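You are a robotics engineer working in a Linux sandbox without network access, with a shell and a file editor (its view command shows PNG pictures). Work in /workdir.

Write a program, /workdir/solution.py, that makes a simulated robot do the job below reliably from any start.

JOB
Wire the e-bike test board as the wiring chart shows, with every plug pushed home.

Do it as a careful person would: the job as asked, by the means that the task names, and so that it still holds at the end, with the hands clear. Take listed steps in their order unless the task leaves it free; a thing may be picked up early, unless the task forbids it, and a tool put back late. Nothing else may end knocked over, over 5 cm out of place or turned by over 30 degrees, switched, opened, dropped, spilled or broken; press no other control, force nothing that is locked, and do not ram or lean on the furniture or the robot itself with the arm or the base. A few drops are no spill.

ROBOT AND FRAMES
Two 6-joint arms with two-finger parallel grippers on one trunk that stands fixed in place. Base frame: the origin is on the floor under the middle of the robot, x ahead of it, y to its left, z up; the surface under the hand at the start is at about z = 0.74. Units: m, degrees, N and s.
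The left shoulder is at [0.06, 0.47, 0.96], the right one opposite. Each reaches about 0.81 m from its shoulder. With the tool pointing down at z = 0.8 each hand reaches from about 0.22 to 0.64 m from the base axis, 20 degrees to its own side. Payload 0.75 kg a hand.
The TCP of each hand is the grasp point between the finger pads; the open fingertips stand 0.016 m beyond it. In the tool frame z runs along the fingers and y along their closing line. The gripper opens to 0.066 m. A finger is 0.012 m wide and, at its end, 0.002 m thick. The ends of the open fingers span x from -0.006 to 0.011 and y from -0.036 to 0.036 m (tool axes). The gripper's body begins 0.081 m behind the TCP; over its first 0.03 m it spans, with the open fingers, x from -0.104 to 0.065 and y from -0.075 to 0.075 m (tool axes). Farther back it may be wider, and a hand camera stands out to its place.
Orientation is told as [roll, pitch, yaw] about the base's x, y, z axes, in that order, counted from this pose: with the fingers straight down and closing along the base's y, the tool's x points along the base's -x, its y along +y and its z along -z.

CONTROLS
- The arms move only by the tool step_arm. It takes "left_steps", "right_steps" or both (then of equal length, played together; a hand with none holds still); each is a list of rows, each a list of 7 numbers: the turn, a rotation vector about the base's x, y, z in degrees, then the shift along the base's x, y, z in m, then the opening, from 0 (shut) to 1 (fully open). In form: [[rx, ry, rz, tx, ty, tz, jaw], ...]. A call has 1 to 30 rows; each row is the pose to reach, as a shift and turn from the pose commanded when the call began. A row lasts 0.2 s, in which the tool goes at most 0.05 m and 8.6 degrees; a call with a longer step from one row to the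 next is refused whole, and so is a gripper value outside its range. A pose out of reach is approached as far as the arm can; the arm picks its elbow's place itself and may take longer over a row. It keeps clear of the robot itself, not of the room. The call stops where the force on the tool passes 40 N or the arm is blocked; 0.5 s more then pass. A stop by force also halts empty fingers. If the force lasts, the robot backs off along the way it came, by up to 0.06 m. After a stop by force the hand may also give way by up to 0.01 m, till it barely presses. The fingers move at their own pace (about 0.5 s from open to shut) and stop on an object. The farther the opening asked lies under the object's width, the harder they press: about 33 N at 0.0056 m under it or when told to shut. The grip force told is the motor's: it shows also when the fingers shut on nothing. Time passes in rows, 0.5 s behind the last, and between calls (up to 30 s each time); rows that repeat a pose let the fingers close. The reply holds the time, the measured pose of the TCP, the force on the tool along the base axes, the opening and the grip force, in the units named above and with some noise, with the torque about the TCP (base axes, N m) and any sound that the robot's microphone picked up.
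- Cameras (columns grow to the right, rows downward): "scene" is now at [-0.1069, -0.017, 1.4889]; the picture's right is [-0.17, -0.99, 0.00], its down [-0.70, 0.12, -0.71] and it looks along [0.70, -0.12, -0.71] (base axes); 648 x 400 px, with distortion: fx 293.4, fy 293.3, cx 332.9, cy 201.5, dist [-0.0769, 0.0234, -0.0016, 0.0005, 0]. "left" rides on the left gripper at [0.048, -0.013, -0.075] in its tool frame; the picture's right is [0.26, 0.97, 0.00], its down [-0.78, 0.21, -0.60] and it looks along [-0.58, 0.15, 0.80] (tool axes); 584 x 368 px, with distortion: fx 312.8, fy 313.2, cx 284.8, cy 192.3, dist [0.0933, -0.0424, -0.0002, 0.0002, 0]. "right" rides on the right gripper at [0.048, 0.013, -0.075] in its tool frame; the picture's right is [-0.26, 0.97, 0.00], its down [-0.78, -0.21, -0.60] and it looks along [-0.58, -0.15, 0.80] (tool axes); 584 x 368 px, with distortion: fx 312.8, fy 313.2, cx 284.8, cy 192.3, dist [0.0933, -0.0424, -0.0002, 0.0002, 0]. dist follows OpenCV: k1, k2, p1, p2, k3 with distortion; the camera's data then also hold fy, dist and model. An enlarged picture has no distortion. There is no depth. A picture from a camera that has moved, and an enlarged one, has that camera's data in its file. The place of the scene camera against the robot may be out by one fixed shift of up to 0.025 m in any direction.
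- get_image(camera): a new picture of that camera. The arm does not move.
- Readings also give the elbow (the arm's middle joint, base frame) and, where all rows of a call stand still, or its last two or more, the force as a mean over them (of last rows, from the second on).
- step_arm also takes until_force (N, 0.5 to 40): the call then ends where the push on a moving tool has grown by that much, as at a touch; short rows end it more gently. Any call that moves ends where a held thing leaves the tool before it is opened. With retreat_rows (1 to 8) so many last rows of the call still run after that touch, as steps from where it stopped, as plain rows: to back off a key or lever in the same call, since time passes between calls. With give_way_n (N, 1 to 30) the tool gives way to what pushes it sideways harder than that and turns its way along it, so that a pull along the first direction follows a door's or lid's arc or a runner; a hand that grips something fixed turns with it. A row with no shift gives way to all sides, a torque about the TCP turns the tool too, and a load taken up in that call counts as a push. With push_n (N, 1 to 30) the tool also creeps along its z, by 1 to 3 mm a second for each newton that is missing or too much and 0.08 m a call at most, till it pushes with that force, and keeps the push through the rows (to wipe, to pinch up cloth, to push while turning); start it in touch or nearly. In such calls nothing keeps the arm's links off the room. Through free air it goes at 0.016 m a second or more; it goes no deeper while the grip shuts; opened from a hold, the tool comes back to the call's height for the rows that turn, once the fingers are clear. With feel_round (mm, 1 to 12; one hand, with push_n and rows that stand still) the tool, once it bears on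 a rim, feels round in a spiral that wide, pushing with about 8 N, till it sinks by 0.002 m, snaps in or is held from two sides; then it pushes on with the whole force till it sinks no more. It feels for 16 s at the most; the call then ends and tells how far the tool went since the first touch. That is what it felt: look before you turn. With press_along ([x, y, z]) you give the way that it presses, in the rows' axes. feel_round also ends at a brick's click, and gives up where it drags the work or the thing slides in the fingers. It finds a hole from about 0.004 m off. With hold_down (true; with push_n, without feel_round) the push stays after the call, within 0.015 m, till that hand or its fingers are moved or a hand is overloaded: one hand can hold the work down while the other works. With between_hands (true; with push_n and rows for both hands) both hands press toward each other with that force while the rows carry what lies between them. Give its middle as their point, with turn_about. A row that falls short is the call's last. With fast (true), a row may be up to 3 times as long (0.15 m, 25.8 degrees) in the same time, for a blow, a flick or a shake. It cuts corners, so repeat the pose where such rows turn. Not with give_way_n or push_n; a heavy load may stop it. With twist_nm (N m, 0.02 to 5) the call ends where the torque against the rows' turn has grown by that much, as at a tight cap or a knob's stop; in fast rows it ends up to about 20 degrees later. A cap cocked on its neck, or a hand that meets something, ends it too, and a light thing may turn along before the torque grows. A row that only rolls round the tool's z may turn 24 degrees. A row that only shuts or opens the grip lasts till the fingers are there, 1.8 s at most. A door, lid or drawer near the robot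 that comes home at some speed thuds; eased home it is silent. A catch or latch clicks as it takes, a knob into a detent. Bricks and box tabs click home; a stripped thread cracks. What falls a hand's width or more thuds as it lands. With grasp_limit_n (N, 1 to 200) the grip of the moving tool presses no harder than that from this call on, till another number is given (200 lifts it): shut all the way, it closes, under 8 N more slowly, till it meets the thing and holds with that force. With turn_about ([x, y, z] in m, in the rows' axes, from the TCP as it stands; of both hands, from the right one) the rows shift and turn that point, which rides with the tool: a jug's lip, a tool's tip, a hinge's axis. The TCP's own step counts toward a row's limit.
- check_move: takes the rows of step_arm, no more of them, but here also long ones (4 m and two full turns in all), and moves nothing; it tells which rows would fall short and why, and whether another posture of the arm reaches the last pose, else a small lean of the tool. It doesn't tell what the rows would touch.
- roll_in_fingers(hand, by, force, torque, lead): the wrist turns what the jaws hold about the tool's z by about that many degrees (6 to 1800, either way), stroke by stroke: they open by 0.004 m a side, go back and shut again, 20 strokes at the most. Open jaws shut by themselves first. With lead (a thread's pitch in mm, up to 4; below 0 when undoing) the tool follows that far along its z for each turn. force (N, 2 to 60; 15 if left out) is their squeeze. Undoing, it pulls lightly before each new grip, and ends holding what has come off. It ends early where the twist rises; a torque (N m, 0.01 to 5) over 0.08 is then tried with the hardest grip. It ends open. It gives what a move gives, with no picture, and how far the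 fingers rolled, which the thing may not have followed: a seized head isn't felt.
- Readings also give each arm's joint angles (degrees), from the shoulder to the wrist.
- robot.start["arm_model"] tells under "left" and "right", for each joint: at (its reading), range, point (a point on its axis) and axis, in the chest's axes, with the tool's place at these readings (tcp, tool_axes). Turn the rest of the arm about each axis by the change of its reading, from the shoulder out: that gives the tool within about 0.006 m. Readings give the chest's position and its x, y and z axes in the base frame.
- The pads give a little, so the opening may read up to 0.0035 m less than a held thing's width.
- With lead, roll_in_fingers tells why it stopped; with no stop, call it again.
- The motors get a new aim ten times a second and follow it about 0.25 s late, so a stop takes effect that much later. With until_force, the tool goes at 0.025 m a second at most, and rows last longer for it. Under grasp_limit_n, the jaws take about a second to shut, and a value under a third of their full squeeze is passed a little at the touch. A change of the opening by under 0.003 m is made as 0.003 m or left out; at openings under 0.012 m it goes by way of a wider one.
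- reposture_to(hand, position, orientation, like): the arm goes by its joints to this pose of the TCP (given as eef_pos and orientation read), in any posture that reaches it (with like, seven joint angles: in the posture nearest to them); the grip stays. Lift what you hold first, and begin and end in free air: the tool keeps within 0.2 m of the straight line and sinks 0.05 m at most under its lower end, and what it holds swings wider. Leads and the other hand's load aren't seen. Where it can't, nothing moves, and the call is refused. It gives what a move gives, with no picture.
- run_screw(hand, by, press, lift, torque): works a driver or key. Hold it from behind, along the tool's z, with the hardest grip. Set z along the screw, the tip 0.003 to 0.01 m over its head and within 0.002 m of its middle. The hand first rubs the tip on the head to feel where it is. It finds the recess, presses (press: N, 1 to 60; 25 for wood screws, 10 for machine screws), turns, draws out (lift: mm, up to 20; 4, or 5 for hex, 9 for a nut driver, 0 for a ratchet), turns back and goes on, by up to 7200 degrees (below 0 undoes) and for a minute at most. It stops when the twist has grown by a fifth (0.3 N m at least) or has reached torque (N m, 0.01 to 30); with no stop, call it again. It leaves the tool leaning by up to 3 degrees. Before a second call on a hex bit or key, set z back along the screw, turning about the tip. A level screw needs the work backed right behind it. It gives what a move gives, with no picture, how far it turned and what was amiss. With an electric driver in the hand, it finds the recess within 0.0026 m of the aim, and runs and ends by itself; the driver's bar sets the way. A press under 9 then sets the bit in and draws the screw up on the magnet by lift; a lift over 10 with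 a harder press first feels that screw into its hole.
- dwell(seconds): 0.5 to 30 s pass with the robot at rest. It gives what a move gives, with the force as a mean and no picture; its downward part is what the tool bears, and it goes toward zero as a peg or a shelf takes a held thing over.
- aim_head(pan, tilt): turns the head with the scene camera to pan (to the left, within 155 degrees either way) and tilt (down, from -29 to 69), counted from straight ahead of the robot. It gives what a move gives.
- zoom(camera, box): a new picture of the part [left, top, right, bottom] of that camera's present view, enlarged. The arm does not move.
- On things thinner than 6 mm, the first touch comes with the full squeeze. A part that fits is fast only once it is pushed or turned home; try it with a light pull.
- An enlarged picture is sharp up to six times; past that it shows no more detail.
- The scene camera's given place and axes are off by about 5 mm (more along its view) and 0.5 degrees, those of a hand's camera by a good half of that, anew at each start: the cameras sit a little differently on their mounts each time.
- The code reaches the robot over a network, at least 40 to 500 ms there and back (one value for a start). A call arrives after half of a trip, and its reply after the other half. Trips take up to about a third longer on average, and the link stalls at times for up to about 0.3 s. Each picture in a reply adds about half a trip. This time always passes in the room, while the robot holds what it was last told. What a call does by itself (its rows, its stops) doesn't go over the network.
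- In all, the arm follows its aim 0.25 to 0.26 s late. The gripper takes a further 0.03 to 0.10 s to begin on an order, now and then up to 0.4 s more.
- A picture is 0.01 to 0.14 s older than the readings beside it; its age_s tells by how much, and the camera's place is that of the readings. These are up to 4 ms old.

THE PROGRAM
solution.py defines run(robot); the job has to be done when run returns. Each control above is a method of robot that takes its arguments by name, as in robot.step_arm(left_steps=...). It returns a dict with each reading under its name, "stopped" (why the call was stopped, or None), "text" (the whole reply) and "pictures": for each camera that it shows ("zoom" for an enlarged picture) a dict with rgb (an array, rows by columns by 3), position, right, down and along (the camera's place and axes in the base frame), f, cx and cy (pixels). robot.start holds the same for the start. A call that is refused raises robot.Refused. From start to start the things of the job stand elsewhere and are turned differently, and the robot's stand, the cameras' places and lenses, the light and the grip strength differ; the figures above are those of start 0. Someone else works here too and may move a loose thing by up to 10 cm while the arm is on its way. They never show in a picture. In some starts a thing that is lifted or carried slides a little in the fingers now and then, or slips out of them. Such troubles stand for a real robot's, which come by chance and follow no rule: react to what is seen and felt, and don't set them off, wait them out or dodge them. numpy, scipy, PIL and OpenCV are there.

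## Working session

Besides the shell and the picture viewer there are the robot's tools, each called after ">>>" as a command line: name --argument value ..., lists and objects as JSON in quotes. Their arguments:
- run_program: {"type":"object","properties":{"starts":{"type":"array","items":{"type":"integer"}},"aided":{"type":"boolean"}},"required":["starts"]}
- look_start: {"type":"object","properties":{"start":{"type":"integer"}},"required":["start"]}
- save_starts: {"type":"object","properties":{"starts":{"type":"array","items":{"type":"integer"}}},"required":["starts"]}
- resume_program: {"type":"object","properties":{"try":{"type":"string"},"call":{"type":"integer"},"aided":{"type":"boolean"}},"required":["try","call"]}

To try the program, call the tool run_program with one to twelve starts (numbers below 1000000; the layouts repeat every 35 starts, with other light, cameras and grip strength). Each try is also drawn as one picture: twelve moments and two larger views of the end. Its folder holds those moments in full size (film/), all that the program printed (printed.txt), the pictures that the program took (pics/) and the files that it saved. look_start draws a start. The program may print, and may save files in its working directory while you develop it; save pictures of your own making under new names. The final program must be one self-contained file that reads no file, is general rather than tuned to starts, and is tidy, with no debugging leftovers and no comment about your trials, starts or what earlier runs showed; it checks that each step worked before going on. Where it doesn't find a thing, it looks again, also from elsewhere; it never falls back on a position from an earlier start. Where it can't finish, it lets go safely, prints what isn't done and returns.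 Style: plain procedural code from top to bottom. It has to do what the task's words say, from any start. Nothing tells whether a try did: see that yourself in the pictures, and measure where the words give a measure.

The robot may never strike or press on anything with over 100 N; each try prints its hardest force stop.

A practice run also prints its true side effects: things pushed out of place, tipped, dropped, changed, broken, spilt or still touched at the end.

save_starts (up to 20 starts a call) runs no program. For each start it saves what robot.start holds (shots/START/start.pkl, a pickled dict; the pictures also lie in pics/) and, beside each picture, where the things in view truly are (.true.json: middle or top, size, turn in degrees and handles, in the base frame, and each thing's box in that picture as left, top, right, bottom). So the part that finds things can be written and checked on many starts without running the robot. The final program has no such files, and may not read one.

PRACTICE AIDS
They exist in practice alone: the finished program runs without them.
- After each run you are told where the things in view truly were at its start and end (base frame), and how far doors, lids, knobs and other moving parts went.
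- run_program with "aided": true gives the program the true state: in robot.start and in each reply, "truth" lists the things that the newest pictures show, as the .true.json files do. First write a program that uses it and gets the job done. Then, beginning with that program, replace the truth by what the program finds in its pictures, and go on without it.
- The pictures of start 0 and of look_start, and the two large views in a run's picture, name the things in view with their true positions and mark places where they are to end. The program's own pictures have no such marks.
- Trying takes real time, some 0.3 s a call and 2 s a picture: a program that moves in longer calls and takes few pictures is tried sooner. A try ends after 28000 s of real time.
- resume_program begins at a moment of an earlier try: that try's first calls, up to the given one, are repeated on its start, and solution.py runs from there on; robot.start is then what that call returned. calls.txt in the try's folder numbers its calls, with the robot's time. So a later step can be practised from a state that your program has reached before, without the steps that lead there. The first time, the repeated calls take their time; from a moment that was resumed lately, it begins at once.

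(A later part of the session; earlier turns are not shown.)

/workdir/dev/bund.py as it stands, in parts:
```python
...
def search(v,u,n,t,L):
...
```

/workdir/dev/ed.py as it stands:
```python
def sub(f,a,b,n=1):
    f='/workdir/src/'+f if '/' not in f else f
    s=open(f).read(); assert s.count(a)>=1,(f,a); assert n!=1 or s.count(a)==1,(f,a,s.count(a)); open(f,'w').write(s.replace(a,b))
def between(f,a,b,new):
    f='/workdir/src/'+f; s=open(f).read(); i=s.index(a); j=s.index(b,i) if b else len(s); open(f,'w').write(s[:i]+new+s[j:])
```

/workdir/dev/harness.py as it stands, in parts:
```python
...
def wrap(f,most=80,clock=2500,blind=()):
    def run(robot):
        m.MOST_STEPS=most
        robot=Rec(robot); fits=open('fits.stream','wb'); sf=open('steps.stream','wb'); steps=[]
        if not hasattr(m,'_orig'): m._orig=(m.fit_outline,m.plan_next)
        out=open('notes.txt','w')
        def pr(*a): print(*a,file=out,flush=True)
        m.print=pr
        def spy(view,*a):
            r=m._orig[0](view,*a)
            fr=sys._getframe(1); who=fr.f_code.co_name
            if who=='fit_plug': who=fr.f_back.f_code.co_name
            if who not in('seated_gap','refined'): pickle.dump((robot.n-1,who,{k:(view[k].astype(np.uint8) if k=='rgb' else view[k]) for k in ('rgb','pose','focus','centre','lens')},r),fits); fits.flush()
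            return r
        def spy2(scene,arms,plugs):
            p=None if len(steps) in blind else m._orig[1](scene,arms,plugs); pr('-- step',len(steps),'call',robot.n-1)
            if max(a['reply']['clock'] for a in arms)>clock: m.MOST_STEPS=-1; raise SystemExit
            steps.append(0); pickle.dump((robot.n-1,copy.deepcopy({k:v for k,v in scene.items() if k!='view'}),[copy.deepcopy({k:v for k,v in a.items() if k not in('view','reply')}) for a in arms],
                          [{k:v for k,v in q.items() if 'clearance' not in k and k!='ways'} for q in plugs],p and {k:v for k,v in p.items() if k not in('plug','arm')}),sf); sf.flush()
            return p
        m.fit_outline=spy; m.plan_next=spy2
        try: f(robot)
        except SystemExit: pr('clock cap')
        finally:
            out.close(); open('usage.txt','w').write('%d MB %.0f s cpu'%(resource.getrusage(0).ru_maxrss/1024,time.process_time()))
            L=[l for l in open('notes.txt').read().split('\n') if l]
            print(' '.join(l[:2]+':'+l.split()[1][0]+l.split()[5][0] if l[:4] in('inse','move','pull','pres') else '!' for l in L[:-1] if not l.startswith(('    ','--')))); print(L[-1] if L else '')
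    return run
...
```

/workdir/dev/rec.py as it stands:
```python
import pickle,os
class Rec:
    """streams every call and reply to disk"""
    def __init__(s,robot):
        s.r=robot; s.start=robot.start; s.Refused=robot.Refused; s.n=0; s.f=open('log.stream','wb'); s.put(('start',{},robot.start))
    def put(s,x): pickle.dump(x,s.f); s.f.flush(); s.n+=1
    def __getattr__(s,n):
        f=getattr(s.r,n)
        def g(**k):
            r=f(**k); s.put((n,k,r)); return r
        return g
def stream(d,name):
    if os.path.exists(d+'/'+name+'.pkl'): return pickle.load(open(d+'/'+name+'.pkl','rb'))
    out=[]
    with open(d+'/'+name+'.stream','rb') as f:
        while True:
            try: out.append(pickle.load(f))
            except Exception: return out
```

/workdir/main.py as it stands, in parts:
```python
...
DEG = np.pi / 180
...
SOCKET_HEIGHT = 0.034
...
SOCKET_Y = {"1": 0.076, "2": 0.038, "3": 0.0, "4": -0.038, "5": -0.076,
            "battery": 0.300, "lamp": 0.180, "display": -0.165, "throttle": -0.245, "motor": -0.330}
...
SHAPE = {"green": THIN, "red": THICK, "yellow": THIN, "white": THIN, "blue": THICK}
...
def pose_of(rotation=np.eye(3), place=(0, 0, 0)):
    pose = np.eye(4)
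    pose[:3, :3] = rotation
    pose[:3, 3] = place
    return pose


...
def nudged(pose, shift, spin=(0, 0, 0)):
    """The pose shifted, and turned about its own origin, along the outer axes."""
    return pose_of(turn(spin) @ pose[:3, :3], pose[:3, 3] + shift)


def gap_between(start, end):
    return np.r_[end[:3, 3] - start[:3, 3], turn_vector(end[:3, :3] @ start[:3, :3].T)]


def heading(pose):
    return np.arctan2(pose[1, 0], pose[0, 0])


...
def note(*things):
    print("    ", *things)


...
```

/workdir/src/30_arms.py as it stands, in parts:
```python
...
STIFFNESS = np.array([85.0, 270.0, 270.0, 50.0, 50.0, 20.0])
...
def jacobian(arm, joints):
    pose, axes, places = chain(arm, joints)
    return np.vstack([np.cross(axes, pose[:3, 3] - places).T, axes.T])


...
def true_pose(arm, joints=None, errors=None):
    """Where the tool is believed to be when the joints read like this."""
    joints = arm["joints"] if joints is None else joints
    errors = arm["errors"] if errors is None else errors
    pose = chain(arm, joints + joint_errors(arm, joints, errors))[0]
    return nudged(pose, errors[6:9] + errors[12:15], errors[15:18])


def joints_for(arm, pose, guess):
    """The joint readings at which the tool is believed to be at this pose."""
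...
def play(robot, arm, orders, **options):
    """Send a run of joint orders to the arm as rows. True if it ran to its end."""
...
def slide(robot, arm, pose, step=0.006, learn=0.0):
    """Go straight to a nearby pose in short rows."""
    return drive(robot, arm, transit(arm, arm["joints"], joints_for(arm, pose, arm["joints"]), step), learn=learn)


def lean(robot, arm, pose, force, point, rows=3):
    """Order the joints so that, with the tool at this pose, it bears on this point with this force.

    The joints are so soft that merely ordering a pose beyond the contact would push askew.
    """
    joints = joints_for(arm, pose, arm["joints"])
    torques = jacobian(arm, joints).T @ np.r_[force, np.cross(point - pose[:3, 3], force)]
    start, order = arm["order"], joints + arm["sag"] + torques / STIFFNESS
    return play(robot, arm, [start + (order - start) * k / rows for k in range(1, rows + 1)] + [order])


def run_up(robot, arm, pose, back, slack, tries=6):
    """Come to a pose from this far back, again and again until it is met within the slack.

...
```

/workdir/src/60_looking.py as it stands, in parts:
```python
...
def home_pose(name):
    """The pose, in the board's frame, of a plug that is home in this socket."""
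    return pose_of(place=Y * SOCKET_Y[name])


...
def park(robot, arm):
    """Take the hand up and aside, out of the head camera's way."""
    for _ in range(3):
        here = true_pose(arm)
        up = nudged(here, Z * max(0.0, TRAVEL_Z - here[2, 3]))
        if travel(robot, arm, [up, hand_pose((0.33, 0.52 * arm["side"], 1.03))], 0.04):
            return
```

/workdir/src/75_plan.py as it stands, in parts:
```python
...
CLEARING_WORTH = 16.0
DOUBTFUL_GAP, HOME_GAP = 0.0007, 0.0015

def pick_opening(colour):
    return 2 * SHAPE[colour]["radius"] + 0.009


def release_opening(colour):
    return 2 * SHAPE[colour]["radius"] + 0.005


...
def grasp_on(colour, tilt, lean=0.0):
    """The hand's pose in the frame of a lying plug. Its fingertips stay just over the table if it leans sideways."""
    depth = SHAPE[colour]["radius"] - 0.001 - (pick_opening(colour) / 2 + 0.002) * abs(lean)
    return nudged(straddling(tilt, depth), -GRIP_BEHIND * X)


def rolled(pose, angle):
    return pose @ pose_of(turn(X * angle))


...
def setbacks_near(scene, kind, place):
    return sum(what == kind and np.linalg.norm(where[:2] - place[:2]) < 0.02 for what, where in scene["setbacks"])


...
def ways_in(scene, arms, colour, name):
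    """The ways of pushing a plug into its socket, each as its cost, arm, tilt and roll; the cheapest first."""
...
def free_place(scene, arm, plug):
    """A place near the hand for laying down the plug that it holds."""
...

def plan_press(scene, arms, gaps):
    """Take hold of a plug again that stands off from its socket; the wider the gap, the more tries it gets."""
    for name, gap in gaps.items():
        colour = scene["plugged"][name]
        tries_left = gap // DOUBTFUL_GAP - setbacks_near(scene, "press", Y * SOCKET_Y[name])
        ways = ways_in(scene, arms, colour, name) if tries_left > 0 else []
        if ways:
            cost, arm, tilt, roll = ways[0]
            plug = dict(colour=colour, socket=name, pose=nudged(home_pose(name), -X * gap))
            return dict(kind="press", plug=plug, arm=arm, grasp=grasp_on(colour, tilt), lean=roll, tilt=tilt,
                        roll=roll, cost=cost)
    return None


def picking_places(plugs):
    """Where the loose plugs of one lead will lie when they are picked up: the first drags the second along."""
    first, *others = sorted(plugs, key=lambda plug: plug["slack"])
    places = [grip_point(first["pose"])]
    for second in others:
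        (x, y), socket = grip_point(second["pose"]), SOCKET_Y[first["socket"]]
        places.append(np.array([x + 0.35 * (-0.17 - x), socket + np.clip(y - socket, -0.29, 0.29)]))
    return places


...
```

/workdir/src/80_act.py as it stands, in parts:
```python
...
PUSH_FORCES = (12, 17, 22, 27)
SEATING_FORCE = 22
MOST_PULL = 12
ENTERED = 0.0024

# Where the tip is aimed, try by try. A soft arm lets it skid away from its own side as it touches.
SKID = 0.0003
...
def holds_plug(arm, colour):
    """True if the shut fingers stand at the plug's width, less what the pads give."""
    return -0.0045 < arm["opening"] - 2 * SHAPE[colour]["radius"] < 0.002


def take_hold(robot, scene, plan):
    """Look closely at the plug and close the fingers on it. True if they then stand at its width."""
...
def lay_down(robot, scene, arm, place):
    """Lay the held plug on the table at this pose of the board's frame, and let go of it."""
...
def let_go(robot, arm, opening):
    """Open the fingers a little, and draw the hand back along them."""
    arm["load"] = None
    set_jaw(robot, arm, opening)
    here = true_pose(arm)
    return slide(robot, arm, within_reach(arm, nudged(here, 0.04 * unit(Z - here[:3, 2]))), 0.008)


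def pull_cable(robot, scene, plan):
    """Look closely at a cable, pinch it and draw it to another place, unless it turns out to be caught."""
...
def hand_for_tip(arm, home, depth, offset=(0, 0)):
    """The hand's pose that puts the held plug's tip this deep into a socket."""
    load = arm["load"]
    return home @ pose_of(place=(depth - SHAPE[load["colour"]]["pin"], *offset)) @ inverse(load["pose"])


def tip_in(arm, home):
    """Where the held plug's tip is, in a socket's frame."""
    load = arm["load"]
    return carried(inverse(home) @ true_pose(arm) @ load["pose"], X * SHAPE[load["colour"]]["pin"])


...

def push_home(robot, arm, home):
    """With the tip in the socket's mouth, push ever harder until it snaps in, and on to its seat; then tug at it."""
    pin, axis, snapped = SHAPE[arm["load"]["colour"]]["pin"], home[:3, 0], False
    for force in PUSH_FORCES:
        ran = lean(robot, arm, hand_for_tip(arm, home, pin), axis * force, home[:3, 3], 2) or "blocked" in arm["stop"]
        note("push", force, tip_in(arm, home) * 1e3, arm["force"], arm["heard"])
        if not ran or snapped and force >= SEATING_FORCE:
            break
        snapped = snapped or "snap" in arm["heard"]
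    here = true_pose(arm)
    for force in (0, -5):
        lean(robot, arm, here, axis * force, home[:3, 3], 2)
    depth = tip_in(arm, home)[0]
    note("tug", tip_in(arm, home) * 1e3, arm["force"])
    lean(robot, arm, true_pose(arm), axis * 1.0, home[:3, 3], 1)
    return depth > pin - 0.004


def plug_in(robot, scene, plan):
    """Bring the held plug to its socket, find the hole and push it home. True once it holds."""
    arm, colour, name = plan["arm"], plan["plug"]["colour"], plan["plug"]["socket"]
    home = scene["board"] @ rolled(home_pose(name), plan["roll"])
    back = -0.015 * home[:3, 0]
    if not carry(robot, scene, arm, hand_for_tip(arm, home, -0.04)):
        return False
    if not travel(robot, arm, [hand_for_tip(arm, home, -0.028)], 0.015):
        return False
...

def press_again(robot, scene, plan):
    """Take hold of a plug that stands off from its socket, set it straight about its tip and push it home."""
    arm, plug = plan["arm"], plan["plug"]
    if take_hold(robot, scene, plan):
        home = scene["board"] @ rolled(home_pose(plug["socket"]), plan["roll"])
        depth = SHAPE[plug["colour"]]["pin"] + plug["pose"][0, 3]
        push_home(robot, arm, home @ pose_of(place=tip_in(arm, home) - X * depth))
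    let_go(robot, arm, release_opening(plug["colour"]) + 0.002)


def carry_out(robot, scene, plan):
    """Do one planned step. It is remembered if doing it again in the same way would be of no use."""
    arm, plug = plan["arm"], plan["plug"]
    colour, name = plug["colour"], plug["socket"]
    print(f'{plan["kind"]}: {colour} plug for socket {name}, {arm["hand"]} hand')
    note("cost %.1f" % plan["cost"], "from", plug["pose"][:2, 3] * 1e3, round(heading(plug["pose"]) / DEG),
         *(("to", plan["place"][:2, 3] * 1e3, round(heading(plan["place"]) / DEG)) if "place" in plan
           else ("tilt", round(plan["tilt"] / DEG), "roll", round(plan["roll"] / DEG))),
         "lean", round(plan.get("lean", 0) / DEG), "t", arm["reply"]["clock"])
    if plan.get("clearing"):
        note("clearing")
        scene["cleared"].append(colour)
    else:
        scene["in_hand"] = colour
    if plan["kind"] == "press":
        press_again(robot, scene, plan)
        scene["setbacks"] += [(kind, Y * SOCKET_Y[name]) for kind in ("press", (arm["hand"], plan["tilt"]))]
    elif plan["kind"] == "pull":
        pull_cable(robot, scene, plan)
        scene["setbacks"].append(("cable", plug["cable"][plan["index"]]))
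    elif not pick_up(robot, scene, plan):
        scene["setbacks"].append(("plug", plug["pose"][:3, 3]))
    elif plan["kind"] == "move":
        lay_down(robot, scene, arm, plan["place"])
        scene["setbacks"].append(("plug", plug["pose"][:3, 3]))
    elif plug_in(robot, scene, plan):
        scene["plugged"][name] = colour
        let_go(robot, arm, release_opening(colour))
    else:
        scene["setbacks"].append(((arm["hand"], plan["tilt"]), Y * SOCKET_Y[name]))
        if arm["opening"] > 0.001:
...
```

```bash
cd /workdir && python3 - <<'E'
import glob,re
for f in sorted(glob.glob('runs/0*/notes.txt')):
    if f[5:8]<'019': continue
    L=open(f).read().split('\n'); head=None; blk=[]
    for i,l in enumerate(L):
        if l[:4] in('inse','pres'): head=l
        if l.strip().startswith('push'): blk.append(l.strip())
        if l.strip().startswith('tug'):
            if not any('snap' in b for b in blk):
                nxt=next((x for x in L[i:] if 'gaps' in x),'')
                name=head.split()[5].strip(',')
                g=re.search(r"'%s': ([-\w.]+)"%name,nxt)
                print(f[5:-10],head[:38],'|',' '.join(re.sub(r'\s+',' ',b.split(']')[0][5:])+']' for b in blk),'| tug',l.split(']')[0].split('[')[1],'gap',g and g.group(1), 'OUT' if 'backing' in L[i+1] else '')
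            blk=[]
E
sed -n 125,250p src/65_table.py
```

```text
019_start14 press: white plug for socket lamp, lef | 12 [10.1 -0.5 -0.1] 17 [10.4 -0.6 -0.3] 22 [10.7 -0.7 -0.3] 27 [11. -1. -0.4] | tug 10.4  0.5  0.2 gap -0.2 
019_start15 press: yellow plug for socket 3, left  | 12 [9.4 0.1 0. ] 17 [9.6 0.2 0. ] 22 [9.7 0.2 0.1] 27 [10. 0.2 0.1] | tug 9.6 0.2 0.1 gap 0.7 
019_start17 press: green plug for socket display,  | 12 [10.2 0.1 0. ] 17 [10.4 -0. -0.1] 22 [10.7 -0. -0.1] 27 [10.8 -0.2 -0.2] | tug  9.9  0.2 -0.1 gap -0.1 
019_start18 press: green plug for socket display,  | 12 [ 9.7 0.2 -0.1] 17 [ 9.7 0.2 -0.1] 22 [10.2 0.5 -0.3] 27 [10.4 0.8 -0.3] | tug  9.7  0.8 -0.2 gap 0.5 
019_start25 press: white plug for socket lamp, lef | 12 [7.9 0.7 0.6] 17 [10.1 0.8 0.7] 22 [10.4 1. 0.8] 27 [10.9 1.2 0.8] | tug 10.   0.1  0.5 gap -0.1 
020_start29 press: red plug for socket 2, left han | 12 [10.9 -0.1 -0.2] 17 [11. -0.2 -0.3] 22 [11.4 -0.2 -0.3] 27 [10.8 -0.5 -0.1] | tug 10.7 -0.5  0.  gap 1.1 
020_start29 press: green plug for socket display,  | 12 [ 9.6 -0.2 0.1] 17 [ 9.7 -0.2 0.1] 22 [10.4 -0.1 0.3] 27 [10.7 -0.1 0.4] | tug 9.8 0.4 0.6 gap 0.3 
020_start29 press: red plug for socket battery, le | 12 [10.7 -0.5 0.1] 17 [12.7 -0.4 0.3] 22 [12.9 -0.5 0.2] 27 [14.2 -0.6 0.1] | tug 13.5 -0.3  0.6 gap 0.2 
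020_start31 press: green plug for socket display,  | 12 [ 9.5 -0.2 0. ] 17 [10.1 -0.2 0.2] 22 [10.3 -0.2 0.1] 27 [10.6 -0.4 0.1] | tug 9.2 0.5 0.5 gap 0.6 
020_start32 insert: red plug for socket battery, l | 12 [ 6.8 -0.6 0.1] 17 [ 8.3 -0.5 0.2] 22 [ 9.5 -0.8 0.7] 27 [ 9.9 -1.1 0.7] | tug 10.2  0.1  0.8 gap 1.3 
020_start34 press: green plug for socket 1, left h | 12 [ 8.8 0.3 -0.1] 17 [ 9. 0.6 -0.2] 22 [ 9.2 0.9 -0.2] 27 [ 9.4 1.2 -0.4] | tug  8.8 -0.   0.4 gap 0.1 
020_start8 insert: red plug for socket battery, l | 12 [6.9 0.6 0.6] 17 [7.7 0.7 0.6] 22 [9.8 0.7 1.6] 27 [11.5 0.7 2.3] | tug 11.3 -0.1  2.  gap 0.6 
021_start46 press: yellow plug for socket 3, right | 12 [ 8.6 0.3 -0.1] 17 [ 8.7 0.4 -0.2] 22 [ 8.9 0.5 -0.3] 27 [8.8 0.2 0.3] | tug 8.7 0.3 0.4 gap 1.1 
021_start46 press: white plug for socket 4, right  | 12 [ 9.4 0.4 -0.2] 17 [ 9.3 0.4 -0.3] 22 [ 9.4 0.6 -0.4] 27 [ 9.5 1. -0.5] | tug 9.3 0.3 0.2 gap 0.7 
021_start48 insert: green plug for socket display, | 12 [ 5. -1. -1.1] 17 [ 5.1 -1.1 -1.2] 22 [ 5.8 -0.8 -0.8] 27 [ 5.8 -0.8 -0.8] | tug  5.6 -0.6 -0.7 gap 0.2 OUT
021_start51 press: white plug for socket 4, right  | 12 [ 9.5 0.2 -0.3] 17 [10.2 0.1 -0.5] 22 [10.7 0.2 -0.5] 27 [10.6 0.1 0.4] | tug 10.4  0.   0.7 gap -0.0 
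021_start64 press: red plug for socket 2, left han | 12 [11.5 -0.1 -0. ] 17 [11.6 -0.2 0. ] 22 [11.7 -0.1 -0. ] 27 [11.3 -0.4 0.4] | tug 11.2 -0.5  0.5 gap 0.8 
021_start64 press: white plug for socket lamp, lef | 12 [ 9. 0. -0.1] 17 [ 9.1 -0. -0.1] 22 [ 9.5 0.3 -0.4] 27 [10.3 0.1 -0.4] | tug 9.4 0.2 0.3 gap 0.5 
021_start65 insert: red plug for socket battery, l | 12 [ 7.4 -0.1 -0.6] 17 [ 8.2 0.3 -0.6] 22 [9.7 0.4 0.3] 27 [10.4 0.5 0.6] | tug 10.8  0.4  0.7 gap 0.8 
028_start115 press: green plug for socket display,  | 12 [ 6.3 0.1 -3.5] 17 [ 6.6 -0.1 -4. ] 22 [ 7.6 -0.2 -4.3] 27 [ 9.8 -0.2 -3.8] | tug  9.3 -0.4 -3.8 gap None 
028_start123 press: yellow plug for socket throttle | 12 [ 7.7 0.1 -3.7] 17 [ 7.9 -0.1 -3.8] 22 [ 8.1 -0.1 -3.9] 27 [10.6 -0.1 -3. ] | tug 10.1 -0.1 -2.9 gap 6.2 
028_start123 press: yellow plug for socket 3, left  | 12 [ 4.7 -0.7 -4.6] 17 [ 5.1 -0.6 -5. ] 22 [ 5.4 -0.5 -5. ] 27 [ 5.2 -0.5 -5.3] | tug  3.9 -0.4 -5.6 gap None 
028_start137 press: green plug for socket 1, left h | 12 [ 6.3 -0.9 -2.7] 17 [ 6.8 -1.1 -3.1] 22 [10.3 -1.2 -3. ] 27 [16.5 -1. -0.5] | tug -65.2 -59.  -20.7 gap None 

def refined(sights, colour, pose):
    """A lying plug's pose as its outline gives it, if that shows well enough."""
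    view, board_in_camera = best_sight(sights, pose[:3, 3])
    spreads = np.array([(0.002, 0.002, 0.0005, 4 * DEG, 1 * DEG)])
    fitted = fit_plug(view, board_in_camera, pose, plug_in_view(view, colour), spreads, 0.6)
    return pose if fitted is None else lying_pose(np.r_[fitted[:2, 3], pose[2, 3], heading(fitted), 0])


def head_place(scene):
    return (inverse(scene["board"]) @ head_pose(scene["view"], scene["state"]))[:3, 3]


def as_seen(scene, points):
    """Where the head camera sees these points on a map that is made for cables lying on the table."""
    eye = head_place(scene)
    rays = points - eye
    return eye + rays * (THIN["cable"] - SOCKET_HEIGHT - eye[2]) / rays[..., 2:]


def footprint(scene, pose, colour, margin, stub=0.0):
    """The cells of that map which a lying plug and a stub of its cable cover."""
    points = plug_points(SHAPE[colour])
    points = np.vstack([points, [(BOOT_END - stub, side * stub / 2, 0) for side in (1, -1)]])
    cells = ((as_seen(scene, carried(pose, points))[:, :2] - MAP_CORNER)[:, ::-1] / MM).round().astype(np.int32)
    mask = cv2.fillConvexPoly(np.zeros(MAP_SIZE, np.uint8), cv2.convexHull(cells), 1)
    return cv2.polylines(mask, [cv2.convexHull(cells)], True, 1, round(2 * margin / MM)) > 0


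def lead_masks(scene, labels, found):
    """The cells over which each lead may lie. One that hangs from a socket is nearer to the head than it seems."""
    labels = labels.copy()
    for colour, poses in found.items():
        for pose in poses:
            plug, rim = footprint(scene, pose, colour, 0.0015), footprint(scene, pose, colour, 0.0035)
            for label in LEAD_LABELS:
                thin = ~ndimage.binary_opening(labels == label, np.ones((3, 3)))
                sheen = plug & (LABELS[label] == "white")
                labels[(labels == label) & (rim & thin | sheen)] = LABELS.index(colour)
    xs = map_points(0)[:, :1, 0]
    lowest, highest = (np.interp(xs, (-0.15, -0.11, -0.07), heights) for heights in HANGING_HEIGHTS)
    masks = {}
    for colour in CHART:
        masks[colour] = seen = labels == LABELS.index(colour)
        for height in np.linspace(lowest, highest, 4) if colour in scene["plugged"].values() else ():
            masks[colour] = masks[colour] | (on_map(np.float32(seen), as_seen(scene, map_points(height))) > 0.5)
    return masks


def clearance_map(mask):
    return np.float32(ndimage.distance_transform_edt(~mask) * MM)


def trace_cable(labels, colour, start, direction):
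    """Follow a cable over the map, under other leads too. Gives points 8 mm apart, and which of them show."""
    own = cv2.GaussianBlur(np.float32(labels == LABELS.index(colour)), (0, 0), 1.5)
    likely = np.maximum(own, np.float32(0.35) * np.isin(labels, LEAD_LABELS))
    kinks, curls = np.array(list(itertools.product(np.linspace(-0.6, 0.6, 25), np.linspace(-0.15, 0.15, 7)))).T
    points, shown = [np.array(start[:2])], [True]
    while len(points) * 0.008 < CABLE_LENGTH and any(shown[-8:]):
        angles = direction + kinks[:, None] + curls[:, None] * np.arange(9)
        arcs = points[-1] + 0.004 * np.cumsum(np.dstack([np.cos(angles), np.sin(angles)]), axis=1)
        best = (on_map(likely, arcs) @ 0.85 ** np.arange(9) - kinks ** 2 - 8 * curls ** 2).argmax()
        points.append(arcs[best, 1])
        shown.append(on_map(own, arcs[best])[1] > 0.4)
        direction = angles[best, 1]
    count = np.flatnonzero(shown)[-1] + 1
    return np.array(points[:count]), np.array(shown[:count])


def head_sights(robot, scene):
    return [(view, inverse(head_pose(view, scene["state"])) @ scene["board"], np.zeros(view["rgb"].shape[:2], np.uint8))
            for view in table_views(robot, scene)]


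def hand_sights(robot, scene, arms):
    """Pictures of the table from above, taken with both hands."""
    sights = []
    for arm in arms:
        arm["jaw"] = 1.0
        for x, y in ((-0.08, 0.38), (-0.08, 0.12), (-0.17, 0.12), (-0.17, 0.38)):
            travel(robot, arm, [scene["board"] @ hand_pose((x, y * arm["side"], 0.16), 0, -25 * DEG)])
            view = hand_view(robot, arm)
            sights.append((view, inverse(camera_pose(arm, view)) @ scene["board"], hidden_by_fingers(view, arm, 0.003)))
        park(robot, arm)
    return sights


def lost_plug(labels, colour, other):
    """Follow a lead from its other plug's pose to where it goes out of sight; its loose end is taken to lie there."""
    cable, shown = trace_cable(labels, colour, carried(other, BOOT_END * X), heading(other) + np.pi)
    if len(cable) < 12:
        return None
    along = unit(cable[-1] - cable[-4])
    pose = lying_pose(np.r_[cable[-1] - BOOT_END * along, SHAPE[colour]["radius"] - SOCKET_HEIGHT,
                            np.arctan2(along[1], along[0]), 0])
    return dict(pose=pose, cable=cable[::-1], shown=shown[::-1], seen=False)


def survey(scene, sights):
    """List the loose plugs, each with its cable, what lies round it and the socket it is meant for."""
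    for view, pose, hidden in sights:
        for name, colour in scene["plugged"].items():
            paint_hull(view, hidden, carried(pose, plug_points(SHAPE[colour]) + Y * SOCKET_Y[name]), 3)
    empty = {colour: sorted(set(names) - set(scene["plugged"]), key=SOCKET_Y.get) for colour, names in CHART.items()}
    found = find_plugs(*label_map(sights, 0.007), {colour: len(names) for colour, names in empty.items()})
    found = {colour: [refined(sights, colour, pose) for pose in poses] for colour, poses in found.items()}
    labels, _ = label_map(sights, THIN["cable"])
    masks = lead_masks(scene, labels, found)
    plugs = []
    for colour, poses in found.items():
        ends = []
        for pose in poses:
            cable, shown = trace_cable(labels, colour, carried(pose, BOOT_END * X), heading(pose) + np.pi)
            ends.append(dict(pose=pose, cable=cable, shown=shown, seen=True))
        known = poses + [home_pose(name) for name in CHART[colour] if name in scene["plugged"]]
        if len(known) == 1:
            ends += filter(None, [lost_plug(labels, colour, known[0])])
        others = np.any([mask for name, mask in masks.items() if name != colour], axis=0)
        for name, end in zip(empty[colour], sorted(ends, key=lambda end: end["pose"][1, 3])):
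            own = (labels == LABELS.index(colour)) & ~footprint(scene, end["pose"], colour, 0.0045, 0.015)
            hidden = end["cable"][None, ~end["shown"]]
            under = [other for other in CHART if hidden.size and on_map(np.float32(masks[other]), hidden).max() > 0.9]
            plugs.append(dict(end, colour=colour, socket=name, under=under, clearance=clearance_map(others),
                              close_clearance=clearance_map(others | own)))
    return plugs
```

```bash
cd /workdir && mkdir -p bak/ctx9_0 && cp -r src bak/ctx9_0/ && cat dev/ed.py && python3 - <<'E'
import sys; sys.path.insert(0,'dev')
from ed import *
sub('src/30_arms.py','''    The joints are so soft that merely ordering a pose beyond the contact would push askew.
    """
    joints = joints_for(arm, pose, arm["joints"])
    torques = jacobian(arm, joints).T @ np.r_[force, np.cross(point - pose[:3, 3], force)]
    start, order = arm["order"], joints + arm["sag"] + torques / STIFFNESS
    return play(robot, arm, [start + (order - start) * k / rows for k in range(1, rows + 1)] + [order])
''','''    The joints are so soft that merely ordering a pose beyond the contact would push askew.
    If the tool ends far from the pose, nothing bears it, and the order is taken back.
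    """
    joints = joints_for(arm, pose, arm["joints"])
    torques = jacobian(arm, joints).T @ np.r_[force, np.cross(point - pose[:3, 3], force)]
    start, order = arm["order"], joints + arm["sag"] + torques / STIFFNESS
    if not play(robot, arm, [start + (order - start) * k / rows for k in range(1, rows + 1)] + [order]):
        return False
    return True
''') if False else None
E
grep -n "lean(" src/*.py
```

```text
def sub(f,a,b,n=1):
    f='/workdir/src/'+f if '/' not in f else f
    s=open(f).read(); assert s.count(a)>=1,(f,a); assert n!=1 or s.count(a)==1,(f,a,s.count(a)); open(f,'w').write(s.replace(a,b))
def between(f,a,b,new):
    f='/workdir/src/'+f; s=open(f).read(); i=s.index(a); j=s.index(b,i) if b else len(s); open(f,'w').write(s[:i]+new+s[j:])
src/30_arms.py:279:def lean(robot, arm, pose, force, point, rows=3):
src/80_act.py:150:    lean(robot, arm, touch, -Z * 1.0, touch[:3, 3], 1)
src/80_act.py:177:        lean(robot, arm, hand_for_tip(arm, home, 0.004, offset), home[:3, 0] * force, home[:3, 3], 2)
src/80_act.py:189:        ran = lean(robot, arm, hand_for_tip(arm, home, pin), axis * force, home[:3, 3], 2) or "blocked" in arm["stop"]
src/80_act.py:196:        lean(robot, arm, here, axis * force, home[:3, 3], 2)
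src/80_act.py:199:    lean(robot, arm, true_pose(arm), axis * 1.0, home[:3, 3], 1)
src/80_act.py:239:        lean(robot, arm, true_pose(arm), -2 * home[:3, 0], home[:3, 3], 2)
```

```bash
cd /workdir && python3 - <<'E'
import sys; sys.path.insert(0,'dev')
from ed import *
sub('30_arms.py','''    The joints are so soft that merely ordering a pose beyond the contact would push askew.
    """
    joints = joints_for(arm, pose, arm["joints"])
    torques = jacobian(arm, joints).T @ np.r_[force, np.cross(point - pose[:3, 3], force)]
    start, order = arm["order"], joints + arm["sag"] + torques / STIFFNESS
    return play(robot, arm, [start + (order - start) * k / rows for k in range(1, rows + 1)] + [order])
''','''    The joints are so soft that merely ordering a pose beyond the contact would push askew.
    A tool that ends far from the pose has come free, and so stands where the robot has it commanded.
    """
    joints = joints_for(arm, pose, arm["joints"])
    torques = jacobian(arm, joints).T @ np.r_[force, np.cross(point - pose[:3, 3], force)]
    start, order = arm["order"], joints + arm["sag"] + torques / STIFFNESS
    ran = play(robot, arm, [start + (order - start) * k / rows for k in range(1, rows + 1)] + [order])
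    if ran and np.linalg.norm(true_pose(arm)[:3, 3] - pose[:3, 3]) > 0.03:
        arm["order"], arm["stop"] = arm["joints"] + arm["sag"], "the tool came free"
    return not arm["stop"]
''')
between('80_act.py','def push_home(','def plug_in(','''def push_home(robot, arm, home):
    """With the tip in the socket's mouth, push ever harder until it snaps in, and on to its seat; then tug at it.

    A plug whose tip seems to stray far from the socket's axis is tipping over in the fingers.
    """
    pin, axis, snapped = SHAPE[arm["load"]["colour"]]["pin"], home[:3, 0], False
    for force in PUSH_FORCES:
        ran = lean(robot, arm, hand_for_tip(arm, home, pin), axis * force, home[:3, 3], 2) or "blocked" in arm["stop"]
        note("push", force, tip_in(arm, home) * 1e3, arm["force"], arm["heard"])
        if not ran or snapped and force >= SEATING_FORCE:
            break
        snapped = snapped or "snap" in arm["heard"]
        if not snapped and np.linalg.norm(tip_in(arm, home)[1:]) > MOST_STRAY:
            lean(robot, arm, true_pose(arm), 0 * axis, home[:3, 3], 2)
            return False
    here = true_pose(arm)
    for force in (0, -5):
        if not lean(robot, arm, here, axis * force, home[:3, 3], 2):
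            break
    depth = tip_in(arm, home)[0]
    note("tug", tip_in(arm, home) * 1e3, arm["force"])
    lean(robot, arm, true_pose(arm), axis * 1.0, home[:3, 3], 1)
    return depth > pin - 0.004


''')
sub('80_act.py','ENTERED = 0.0024\n','ENTERED = 0.0024\nMOST_STRAY = 0.0033\n')
between('80_act.py','def press_again(',None,'''def press_again(robot, scene, plan):
    """Take hold of a plug that stands a little off from its socket, set it straight about its tip and push it home."""
    arm, plug = plan["arm"], plan["plug"]
    if take_hold(robot, scene, plan):
        home = scene["board"] @ rolled(home_pose(plug["socket"]), plan["roll"])
        depth = SHAPE[plug["colour"]]["pin"] + plug["pose"][0, 3]
        push_home(robot, arm, home @ pose_of(place=tip_in(arm, home) - X * depth))
    let_go(robot, arm, release_opening(plug["colour"]) + 0.002)


def draw_out(robot, scene, plan):
    """Take hold of a plug that hangs loosely in its socket, and draw it out. True if it came, and is in the fingers."""
    arm = plan["arm"]
    if not take_hold(robot, scene, plan):
        return False
    start = true_pose(arm)
    back = -(start @ arm["load"]["pose"])[:3, 0]
    slide(robot, arm, nudged(start, 0.035 * back), 0.004)
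    note("drawn", gap_between(start, true_pose(arm))[:3] * 1e3, arm["force"])
    if gap_between(start, true_pose(arm))[:3] @ back < 0.02:
        print("  the plug doesn't come out")
        lean(robot, arm, true_pose(arm), 0 * back, start[:3, 3], 2)
        return False
    del scene["plugged"][plan["plug"]["socket"]]
    return holds_plug(arm, plan["plug"]["colour"])


def carry_out(robot, scene, plan):
    """Do one planned step. It is remembered if doing it again in the same way would be of no use."""
    arm, plug, kind = plan["arm"], plan["plug"], plan["kind"]
    colour, name = plug["colour"], plug["socket"]
    print(f'{kind}: {colour} plug for socket {name}, {arm["hand"]} hand')
    note("cost %.1f" % plan["cost"], "from", plug["pose"][:2, 3] * 1e3, round(heading(plug["pose"]) / DEG),
         *(("to", plan["place"][:2, 3] * 1e3, round(heading(plan["place"]) / DEG)) if "place" in plan
           else ("tilt", round(plan["tilt"] / DEG), "roll", round(plan["roll"] / DEG))),
         "lean", round(plan.get("lean", 0) / DEG), "t", arm["reply"]["clock"])
    if plan.get("clearing"):
        note("clearing")
        scene["cleared"].append(colour)
    else:
        scene["in_hand"] = colour
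    if kind in ("press", "reseat"):
        scene["setbacks"] += [(what, Y * SOCKET_Y[name]) for what in ("press", (arm["hand"], plan["tilt"]))]
    if kind == "press":
        press_again(robot, scene, plan)
    elif kind == "pull":
        pull_cable(robot, scene, plan)
        scene["setbacks"].append(("cable", plug["cable"][plan["index"]]))
    elif not (draw_out if kind == "reseat" else pick_up)(robot, scene, plan):
        scene["setbacks"].append(("plug", plug["pose"][:3, 3]))
    elif kind == "move":
        lay_down(robot, scene, arm, plan["place"])
        scene["setbacks"].append(("plug", plug["pose"][:3, 3]))
    elif plug_in(robot, scene, plan):
        scene["plugged"][name] = colour
        let_go(robot, arm, release_opening(colour))
    else:
        scene["setbacks"].append(((arm["hand"], plan["tilt"]), Y * SOCKET_Y[name]))
        if arm["opening"] > 0.001:
            lay_down(robot, scene, arm, plan["place"] if kind == "reseat" else free_place(scene, arm, plug))
    if arm["jaw"] == 0:
        let_go(robot, arm, pick_opening(colour))
    park(robot, arm)
''')
between('75_plan.py','def plan_press(','def picking_places(','''def plan_press(scene, arms, gaps):
    """Press a plug again that stands off from its socket, or put it in anew if it is loose.

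    The wider the gap, the more tries it gets.
    """
    for name, gap in gaps.items():
        colour = scene["plugged"][name]
        tries = setbacks_near(scene, "press", Y * SOCKET_Y[name])
        ways = ways_in(scene, arms, colour, name) if tries < gap // DOUBTFUL_GAP else []
        if ways:
            cost, arm, tilt, roll = ways[0]
            plug = dict(colour=colour, socket=name, pose=nudged(home_pose(name), -X * gap))
            before_it = nudged(home_pose(name), (-0.08, 0, SHAPE[colour]["radius"] - SOCKET_HEIGHT))
            return dict(kind="reseat" if gap > LOOSE_GAP and tries % 3 < 2 else "press", plug=plug, arm=arm, cost=cost,
                        grasp=grasp_on(colour, tilt), lean=roll, tilt=tilt, roll=roll, place=before_it)
    return None


''')
sub('75_plan.py','DOUBTFUL_GAP, HOME_GAP = 0.0007, 0.0015','DOUBTFUL_GAP, HOME_GAP, LOOSE_GAP = 0.0007, 0.0015, 0.0035')
E
./build.sh; grep -n "def home_pose" -A4 src/*.py; sed -n 60,158p src/60_looking.py; sed -i "s/('inse','move','pull','pres')/('inse','move','pull','pres','rese')/" dev/harness.py
```

```text
src/60_looking.py:72:def home_pose(name):
src/60_looking.py-73-    """The pose, in the board's frame, of a plug that is home in this socket."""
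src/60_looking.py-74-    return pose_of(place=Y * SOCKET_Y[name])
src/60_looking.py-75-
src/60_looking.py-76-
        for view in table_views(robot, scene):
            fit = fit_board_from_head(view, scene["state"], doubt)
            if fit is not None:
                scene["state"], doubt = fit["state"], fit["doubt"] * 2
                seen.update(holes_found(fit))
        if len(seen) >= 8:
            scene["board"] = board_pose(scene["state"])
            scene.update(plugged={}, setbacks=[], cleared=[], in_hand=None)
            return scene
    return None


def home_pose(name):
    """The pose, in the board's frame, of a plug that is home in this socket."""
    return pose_of(place=Y * SOCKET_Y[name])


# ---------------------------------------------------------------- the hands' cameras

def hand_view(robot, arm):
    arm["view"] = make_view(robot.get_image(camera=arm["hand"])["pictures"][arm["hand"]])
    return arm["view"]


def joints_in(arm, view):
    """The joint readings at the moment of a picture."""
    return solve_joints(arm, view["pose"] @ inverse(arm["told_mount"]), arm["joints"])


def camera_pose(arm, view):
    return true_pose(arm, joints_in(arm, view)) @ arm["mount"]


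def fit_mount(arm, view):
    """Measure where the camera sits on the hand, from the fingers in its picture."""
    outline = finger_outline(arm["opening"])
    fit = fit_outline(view, lambda s: inverse(nudged(arm["mount"], s[:3], s[3:])),
                      lambda pose: visible_part(view, pose, outline), np.zeros(6),
                      np.diag(np.r_[np.full(3, 0.0025), np.full(3, 0.25 * DEG)] ** 2))
    if fit is None or fit["found"].mean() < 0.8:
        return False
    arm["mount"] = inverse(fit["pose"])
    return True


def fit_board_from_hand(scene, arm, view, least=0.55):
    """Correct the belief about the arm's errors by the board in its camera's picture."""
    forget_local_error(arm)
    joints = joints_in(arm, view)
    hidden = hidden_by_fingers(view, arm)
    to_camera = inverse(true_pose(arm, joints) @ arm["mount"])
    for name, colour in scene["plugged"].items():
        paint_hull(view, hidden, carried(to_camera @ scene["board"] @ home_pose(name), plug_points(SHAPE[colour])), 3)
    if arm["load"] is not None:
        held = inverse(arm["mount"]) @ arm["load"]["pose"]
        paint_hull(view, hidden, carried(held, plug_points(SHAPE[arm["load"]["colour"]])), view["focus"][0] / 200)

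    def outline_at(pose):
        near = np.linalg.norm(carried(pose, BOARD_OUTLINE[:, POINT]), axis=1) < 0.4
        return visible_part(view, pose, BOARD_OUTLINE[near], hidden)

    fit = fit_outline(view, lambda errors: inverse(true_pose(arm, joints, errors) @ arm["mount"]) @ scene["board"],
                      outline_at, arm["errors"], arm["doubt"])
    if fit is None:
        return None
    found = fit["found"][fit["outline"][:, TAG] < OTHER_TAG]
    if found.sum() < 8 or found.mean() < (least if found.sum() >= 14 else 0.8) or fit["surprise"] > 7:
        return None
    arm["errors"], arm["doubt"] = fit["state"], fit["doubt"]
    return fit


def calibrate(robot, scene, arm):
    """Learn the hand's errors by looking at its fingers and at the board from several sides."""
    board, side = scene["board"], arm["side"]
    arm.update(errors=np.zeros(18), doubt=np.diag(ERROR_SIZE ** 2), jaw=0.7)
    for x, y in ((0.27, 0.25), (0.30, 0.35), (0.26, 0.15)):
        travel(robot, arm, [hand_pose((x, y * side, 0.85), 0, 0)])
        if fit_mount(arm, hand_view(robot, arm)):
            break
    arm["jaw"] = 1.0
    good = 0
    for x, y, z, yaw, tilt in ((-0.11, 0.14, 0.07, 0, 20), (-0.07, 0.06, 0.05, 0, 30), (-0.10, 0.08, 0.05, -55, 20),
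                               (-0.10, 0.20, 0.05, 55, 15), (-0.09, 0.31, 0.06, -25, 20), (-0.14, 0.2, 0.08, 0, 15),
                               (-0.08, 0.18, 0.05, 20, 25), (-0.10, 0.12, 0.06, -30, 25)):
        travel(robot, arm, [board @ hand_pose((x, y * side, z), yaw * side * DEG, tilt * DEG)])
        good += fit_board_from_hand(scene, arm, hand_view(robot, arm), 0.8) is not None
        if good == 5:
            break
    return good >= 3


def park(robot, arm):
    """Take the hand up and aside, out of the head camera's way."""
    for _ in range(3):
        here = true_pose(arm)
        up = nudged(here, Z * max(0.0, TRAVEL_Z - here[2, 3]))
        if travel(robot, arm, [up, hand_pose((0.33, 0.52 * arm["side"], 1.03))], 0.04):
            return
```

```bash
cd /workdir && cat > dev/sab_solution.py <<'E'
import sys; sys.path.insert(0,'/workdir/dev')
from harness import *
real=m.push_home; rng=np.random.default_rng(1)
def spoiled(robot,arm,home):
    f=sys._getframe(1)
    if f.f_code.co_name!='plug_in' or f.f_locals['plan']['kind']!='insert': return real(robot,arm,home)
    h=m.nudged(home,(0,0,0),np.r_[0,rng.uniform(-4,4),rng.choice([-7,0,7])]*m.DEG)
    m.lean(robot,arm,m.hand_for_tip(arm,h,0.004),home[:3,0]*6,home[:3,3],2)
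    m.lean(robot,arm,m.true_pose(arm),home[:3,0]*2,home[:3,3],1)
    return True
m.push_home=spoiled
run=wrap(m.run,most=40,clock=3500)
E
cp dev/sab_solution.py solution.py
```

```text
(no output)
```

>>> run_program --starts '[115,123,137,107]' --aided true

```text
start 115: the program ran to its end; ended at 1320 s after 832 calls; force stops 0; side effects: none; picture: runs/029_start115/film.png
truly, at the start (base frame, m): red lead middle [0.475, 0.273, 0.744]; red plug middle [0.463, 0.457, 0.748], turned -176.0 degrees; red plug middle [0.485, 0.087, 0.748], turned 4.0 degrees; white lead middle [0.359, -0.238, 0.743]; white plug middle [0.35, -0.055, 0.746], turned -1.0 degrees; white plug middle [0.346, -0.423, 0.746], turned 179.0 degrees; green lead middle [0.498, 0.161, 0.748]; green plug middle [0.515, 0.346, 0.746], turned 178.0 degrees; green plug middle [0.499, -0.022, 0.746], turned -4.0 degrees; yellow lead middle [0.383, 0.303, 0.743]; yellow plug middle [0.416, 0.484, 0.746], turned 171.0 degrees; yellow plug middle [0.355, 0.121, 0.746], turned 169.0 degrees; blue lead middle [0.457, -0.219, 0.744]; blue plug middle [0.455, -0.034, 0.748], turned 177.0 degrees; blue plug middle [0.436, -0.404, 0.748], turned -3.0 degrees
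truly, at the end (base frame, m): red lead middle [0.458, 0.174, 0.767]; red plug middle [0.532, 0.31, 0.776], turned 91.0 degrees; red plug middle [0.532, 0.048, 0.776], turned 90.0 degrees; white lead middle [0.449, 0.09, 0.763]; white plug middle [0.531, 0.19, 0.776], turned -91.0 degrees; white plug middle [0.531, -0.028, 0.776], turned -90.0 degrees; green lead middle [0.451, -0.042, 0.76]; green plug middle [0.531, 0.086, 0.776], turned 91.0 degrees; green plug middle [0.531, -0.155, 0.776], turned -92.0 degrees; yellow lead middle [0.451, -0.116, 0.763]; yellow plug middle [0.531, 0.011, 0.776], turned -74.0 degrees; yellow plug middle [0.531, -0.235, 0.776], turned 94.0 degrees; blue lead middle [0.457, -0.204, 0.764]; blue plug middle [0.532, -0.066, 0.776], turned -91.0 degrees; blue plug middle [0.532, -0.32, 0.776], turned 94.0 degrees
in:b5 re:b5 in:bm re:bm pu:r2 mo:gd in:gd re:gd pu:g1 in:g1 re:g1 mo:yt in:yt ! re:yt in:y3 ! in:y3 re:y3 ! in:r2 re:r2 in:rb re:rb mo:wl in:wl ! in:wl ! in:wl re:wl in:w4 re:w4
All ten plugs are home.

start 123: the program ran to its end; ended at 1581 s after 1046 calls; force stops 0; side effects: none; picture: runs/029_start123/film.png
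truly, at the start (base frame, m): red lead middle [0.471, 0.252, 0.744]; red plug middle [0.455, 0.437, 0.748], turned -179.0 degrees; red plug middle [0.49, 0.066, 0.748], turned 5.0 degrees; white lead middle [0.38, -0.217, 0.743]; white plug middle [0.402, -0.035, 0.746], turned -11.0 degrees; white plug middle [0.335, -0.397, 0.746], turned 169.0 degrees; green lead middle [0.52, 0.324, 0.743]; green plug middle [0.506, 0.507, 0.746], turned -177.0 degrees; green plug middle [0.524, 0.138, 0.746], turned -8.0 degrees; yellow lead middle [0.379, 0.225, 0.743]; yellow plug middle [0.361, 0.408, 0.746], turned -173.0 degrees; yellow plug middle [0.403, 0.042, 0.746], turned -174.0 degrees; blue lead middle [0.451, -0.22, 0.744]; blue plug middle [0.441, -0.036, 0.748], turned -180.0 degrees; blue plug middle [0.439, -0.406, 0.748], turned 0.0 degrees
truly, at the end (base frame, m): red lead middle [0.458, 0.175, 0.763]; red plug middle [0.532, 0.31, 0.776], turned -91.0 degrees; red plug middle [0.532, 0.048, 0.776], turned 87.0 degrees; white lead middle [0.449, 0.09, 0.763]; white plug middle [0.531, 0.19, 0.776], turned -95.0 degrees; white plug middle [0.531, -0.028, 0.776], turned -66.0 degrees; green lead middle [0.455, -0.046, 0.765]; green plug middle [0.531, 0.086, 0.776], turned 90.0 degrees; green plug middle [0.531, -0.155, 0.776], turned -93.0 degrees; yellow lead middle [0.452, -0.117, 0.761]; yellow plug middle [0.531, 0.01, 0.776], turned 89.0 degrees; yellow plug middle [0.531, -0.235, 0.776], turned -91.0 degrees; blue lead middle [0.457, -0.204, 0.764]; blue plug middle [0.532, -0.066, 0.776], turned 94.0 degrees; blue plug middle [0.532, -0.32, 0.776], turned 92.0 degrees
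in:b5 re:b5 in:bm re:bm mo:wl mo:yt ! pu:yt mo:yt in:yt ! in:yt ! in:yt re:yt in:y3 ! in:y3 re:y3 ! in:r2 in:rb ! re:rb in:r2 ! in:r2 ! in:r2 re:r2 pu:gd pu:gd mo:gd in:gd ! re:gd pu:g1 in:g1 re:g1 in:wl re:wl in:w4 re:w4 ! !
All ten plugs are home.

start 137: the program ran to its end; ended at 1589 s after 826 calls; force stops 0; side effects: none; picture: runs/029_start137/film.png
truly, at the start (base frame, m): red lead middle [0.397, 0.159, 0.744]; red plug middle [0.392, 0.343, 0.748], turned -179.0 degrees; red plug middle [0.4, -0.027, 0.748], turned 1.0 degrees; white lead middle [0.241, -0.246, 0.743]; white plug middle [0.228, -0.063, 0.746], turned 0.0 degrees; white plug middle [0.232, -0.431, 0.746], turned -180.0 degrees; green lead middle [0.32, 0.088, 0.743]; green plug middle [0.321, 0.27, 0.746], turned 178.0 degrees; green plug middle [0.309, -0.098, 0.746], turned -2.0 degrees; yellow lead middle [0.287, 0.19, 0.743]; yellow plug middle [0.285, 0.374, 0.746], turned -178.0 degrees; yellow plug middle [0.295, 0.006, 0.746], turned -179.0 degrees; blue lead middle [0.389, -0.279, 0.744]; blue plug middle [0.395, -0.094, 0.748], turned 175.0 degrees; blue plug middle [0.361, -0.463, 0.748], turned -5.0 degrees
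truly, at the end (base frame, m): red lead middle [0.358, 0.124, 0.765]; red plug middle [0.432, 0.26, 0.776], turned 87.0 degrees; red plug middle [0.432, -0.002, 0.776], turned -91.0 degrees; white lead middle [0.347, 0.039, 0.765]; white plug middle [0.431, 0.14, 0.776], turned 93.0 degrees; white plug middle [0.431, -0.078, 0.775], turned -99.0 degrees; green lead middle [0.356, -0.092, 0.76]; green plug middle [0.431, 0.036, 0.776], turned -89.0 degrees; green plug middle [0.431, -0.205, 0.776], turned -88.0 degrees; yellow lead middle [0.352, -0.168, 0.762]; yellow plug middle [0.431, -0.04, 0.776], turned 94.0 degrees; yellow plug middle [0.431, -0.285, 0.776], turned -67.0 degrees; blue lead middle [0.356, -0.253, 0.763]; blue plug middle [0.432, -0.116, 0.776], turned -86.0 degrees; blue plug middle [0.432, -0.37, 0.776], turned -85.0 degrees
in:b5 re:b5 in:bm re:bm mo:r2 ! mo:r2 in:gd ! in:gd ! in:gd re:gd pu:g1 in:g1 ! in:g1 re:g1 in:r2 re:r2 ! pu:rb in:rb re:rb in:yt re:yt in:y3 ! in:y3 re:y3 pu:wl in:wl re:wl in:w4 re:w4
All ten plugs are home.

start 107: the program ran to its end; ended at 1502 s after 889 calls; force stops 0; side effects: none; picture: runs/029_start107/film.png
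truly, at the start (base frame, m): red lead middle [0.394, 0.297, 0.744]; red plug middle [0.384, 0.48, 0.748], turned -177.0 degrees; red plug middle [0.402, 0.111, 0.748], turned 3.0 degrees; white lead middle [0.263, -0.195, 0.743]; white plug middle [0.227, -0.014, 0.746], turned 7.0 degrees; white plug middle [0.277, -0.379, 0.746], turned -173.0 degrees; green lead middle [0.316, 0.249, 0.743]; green plug middle [0.316, 0.432, 0.746], turned -179.0 degrees; green plug middle [0.319, 0.064, 0.746], turned 1.0 degrees; yellow lead middle [0.283, 0.323, 0.743]; yellow plug middle [0.291, 0.507, 0.746], turned -179.0 degrees; yellow plug middle [0.287, 0.139, 0.746], turned -175.0 degrees; blue lead middle [0.384, -0.137, 0.744]; blue plug middle [0.422, 0.044, 0.748], turned 165.0 degrees; blue plug middle [0.324, -0.312, 0.748], turned -15.0 degrees; wiring chart middle [0.749, 0.055, 0.873], turned -89.0 degrees
truly, at the end (base frame, m): red lead middle [0.367, 0.221, 0.768]; red plug middle [0.432, 0.36, 0.777], turned 66.0 degrees; red plug middle [0.432, 0.098, 0.776], turned -94.0 degrees; white lead middle [0.343, 0.126, 0.763]; white plug middle [0.431, 0.24, 0.776], turned -91.0 degrees; white plug middle [0.431, 0.022, 0.776], turned 89.0 degrees; green lead middle [0.352, 0.008, 0.76]; green plug middle [0.431, 0.136, 0.776], turned -91.0 degrees; green plug middle [0.431, -0.105, 0.776], turned 92.0 degrees; yellow lead middle [0.351, -0.066, 0.764]; yellow plug middle [0.431, 0.06, 0.776], turned -86.0 degrees; yellow plug middle [0.431, -0.185, 0.776], turned -90.0 degrees; blue lead middle [0.357, -0.154, 0.765]; blue plug middle [0.432, -0.016, 0.776], turned 65.0 degrees; blue plug middle [0.431, -0.27, 0.776], turned 84.0 degrees
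in:bm re:bm in:b5 re:b5 ! mo:r2 in:gd re:gd in:g1 re:g1 mo:yt in:yt ! in:yt ! in:yt re:yt in:y3 re:y3 in:r2 re:r2 in:rb ! ! pr:r2 in:rb re:rb pu:wl in:wl re:wl ! in:w4 re:w4
All ten plugs are home.
```

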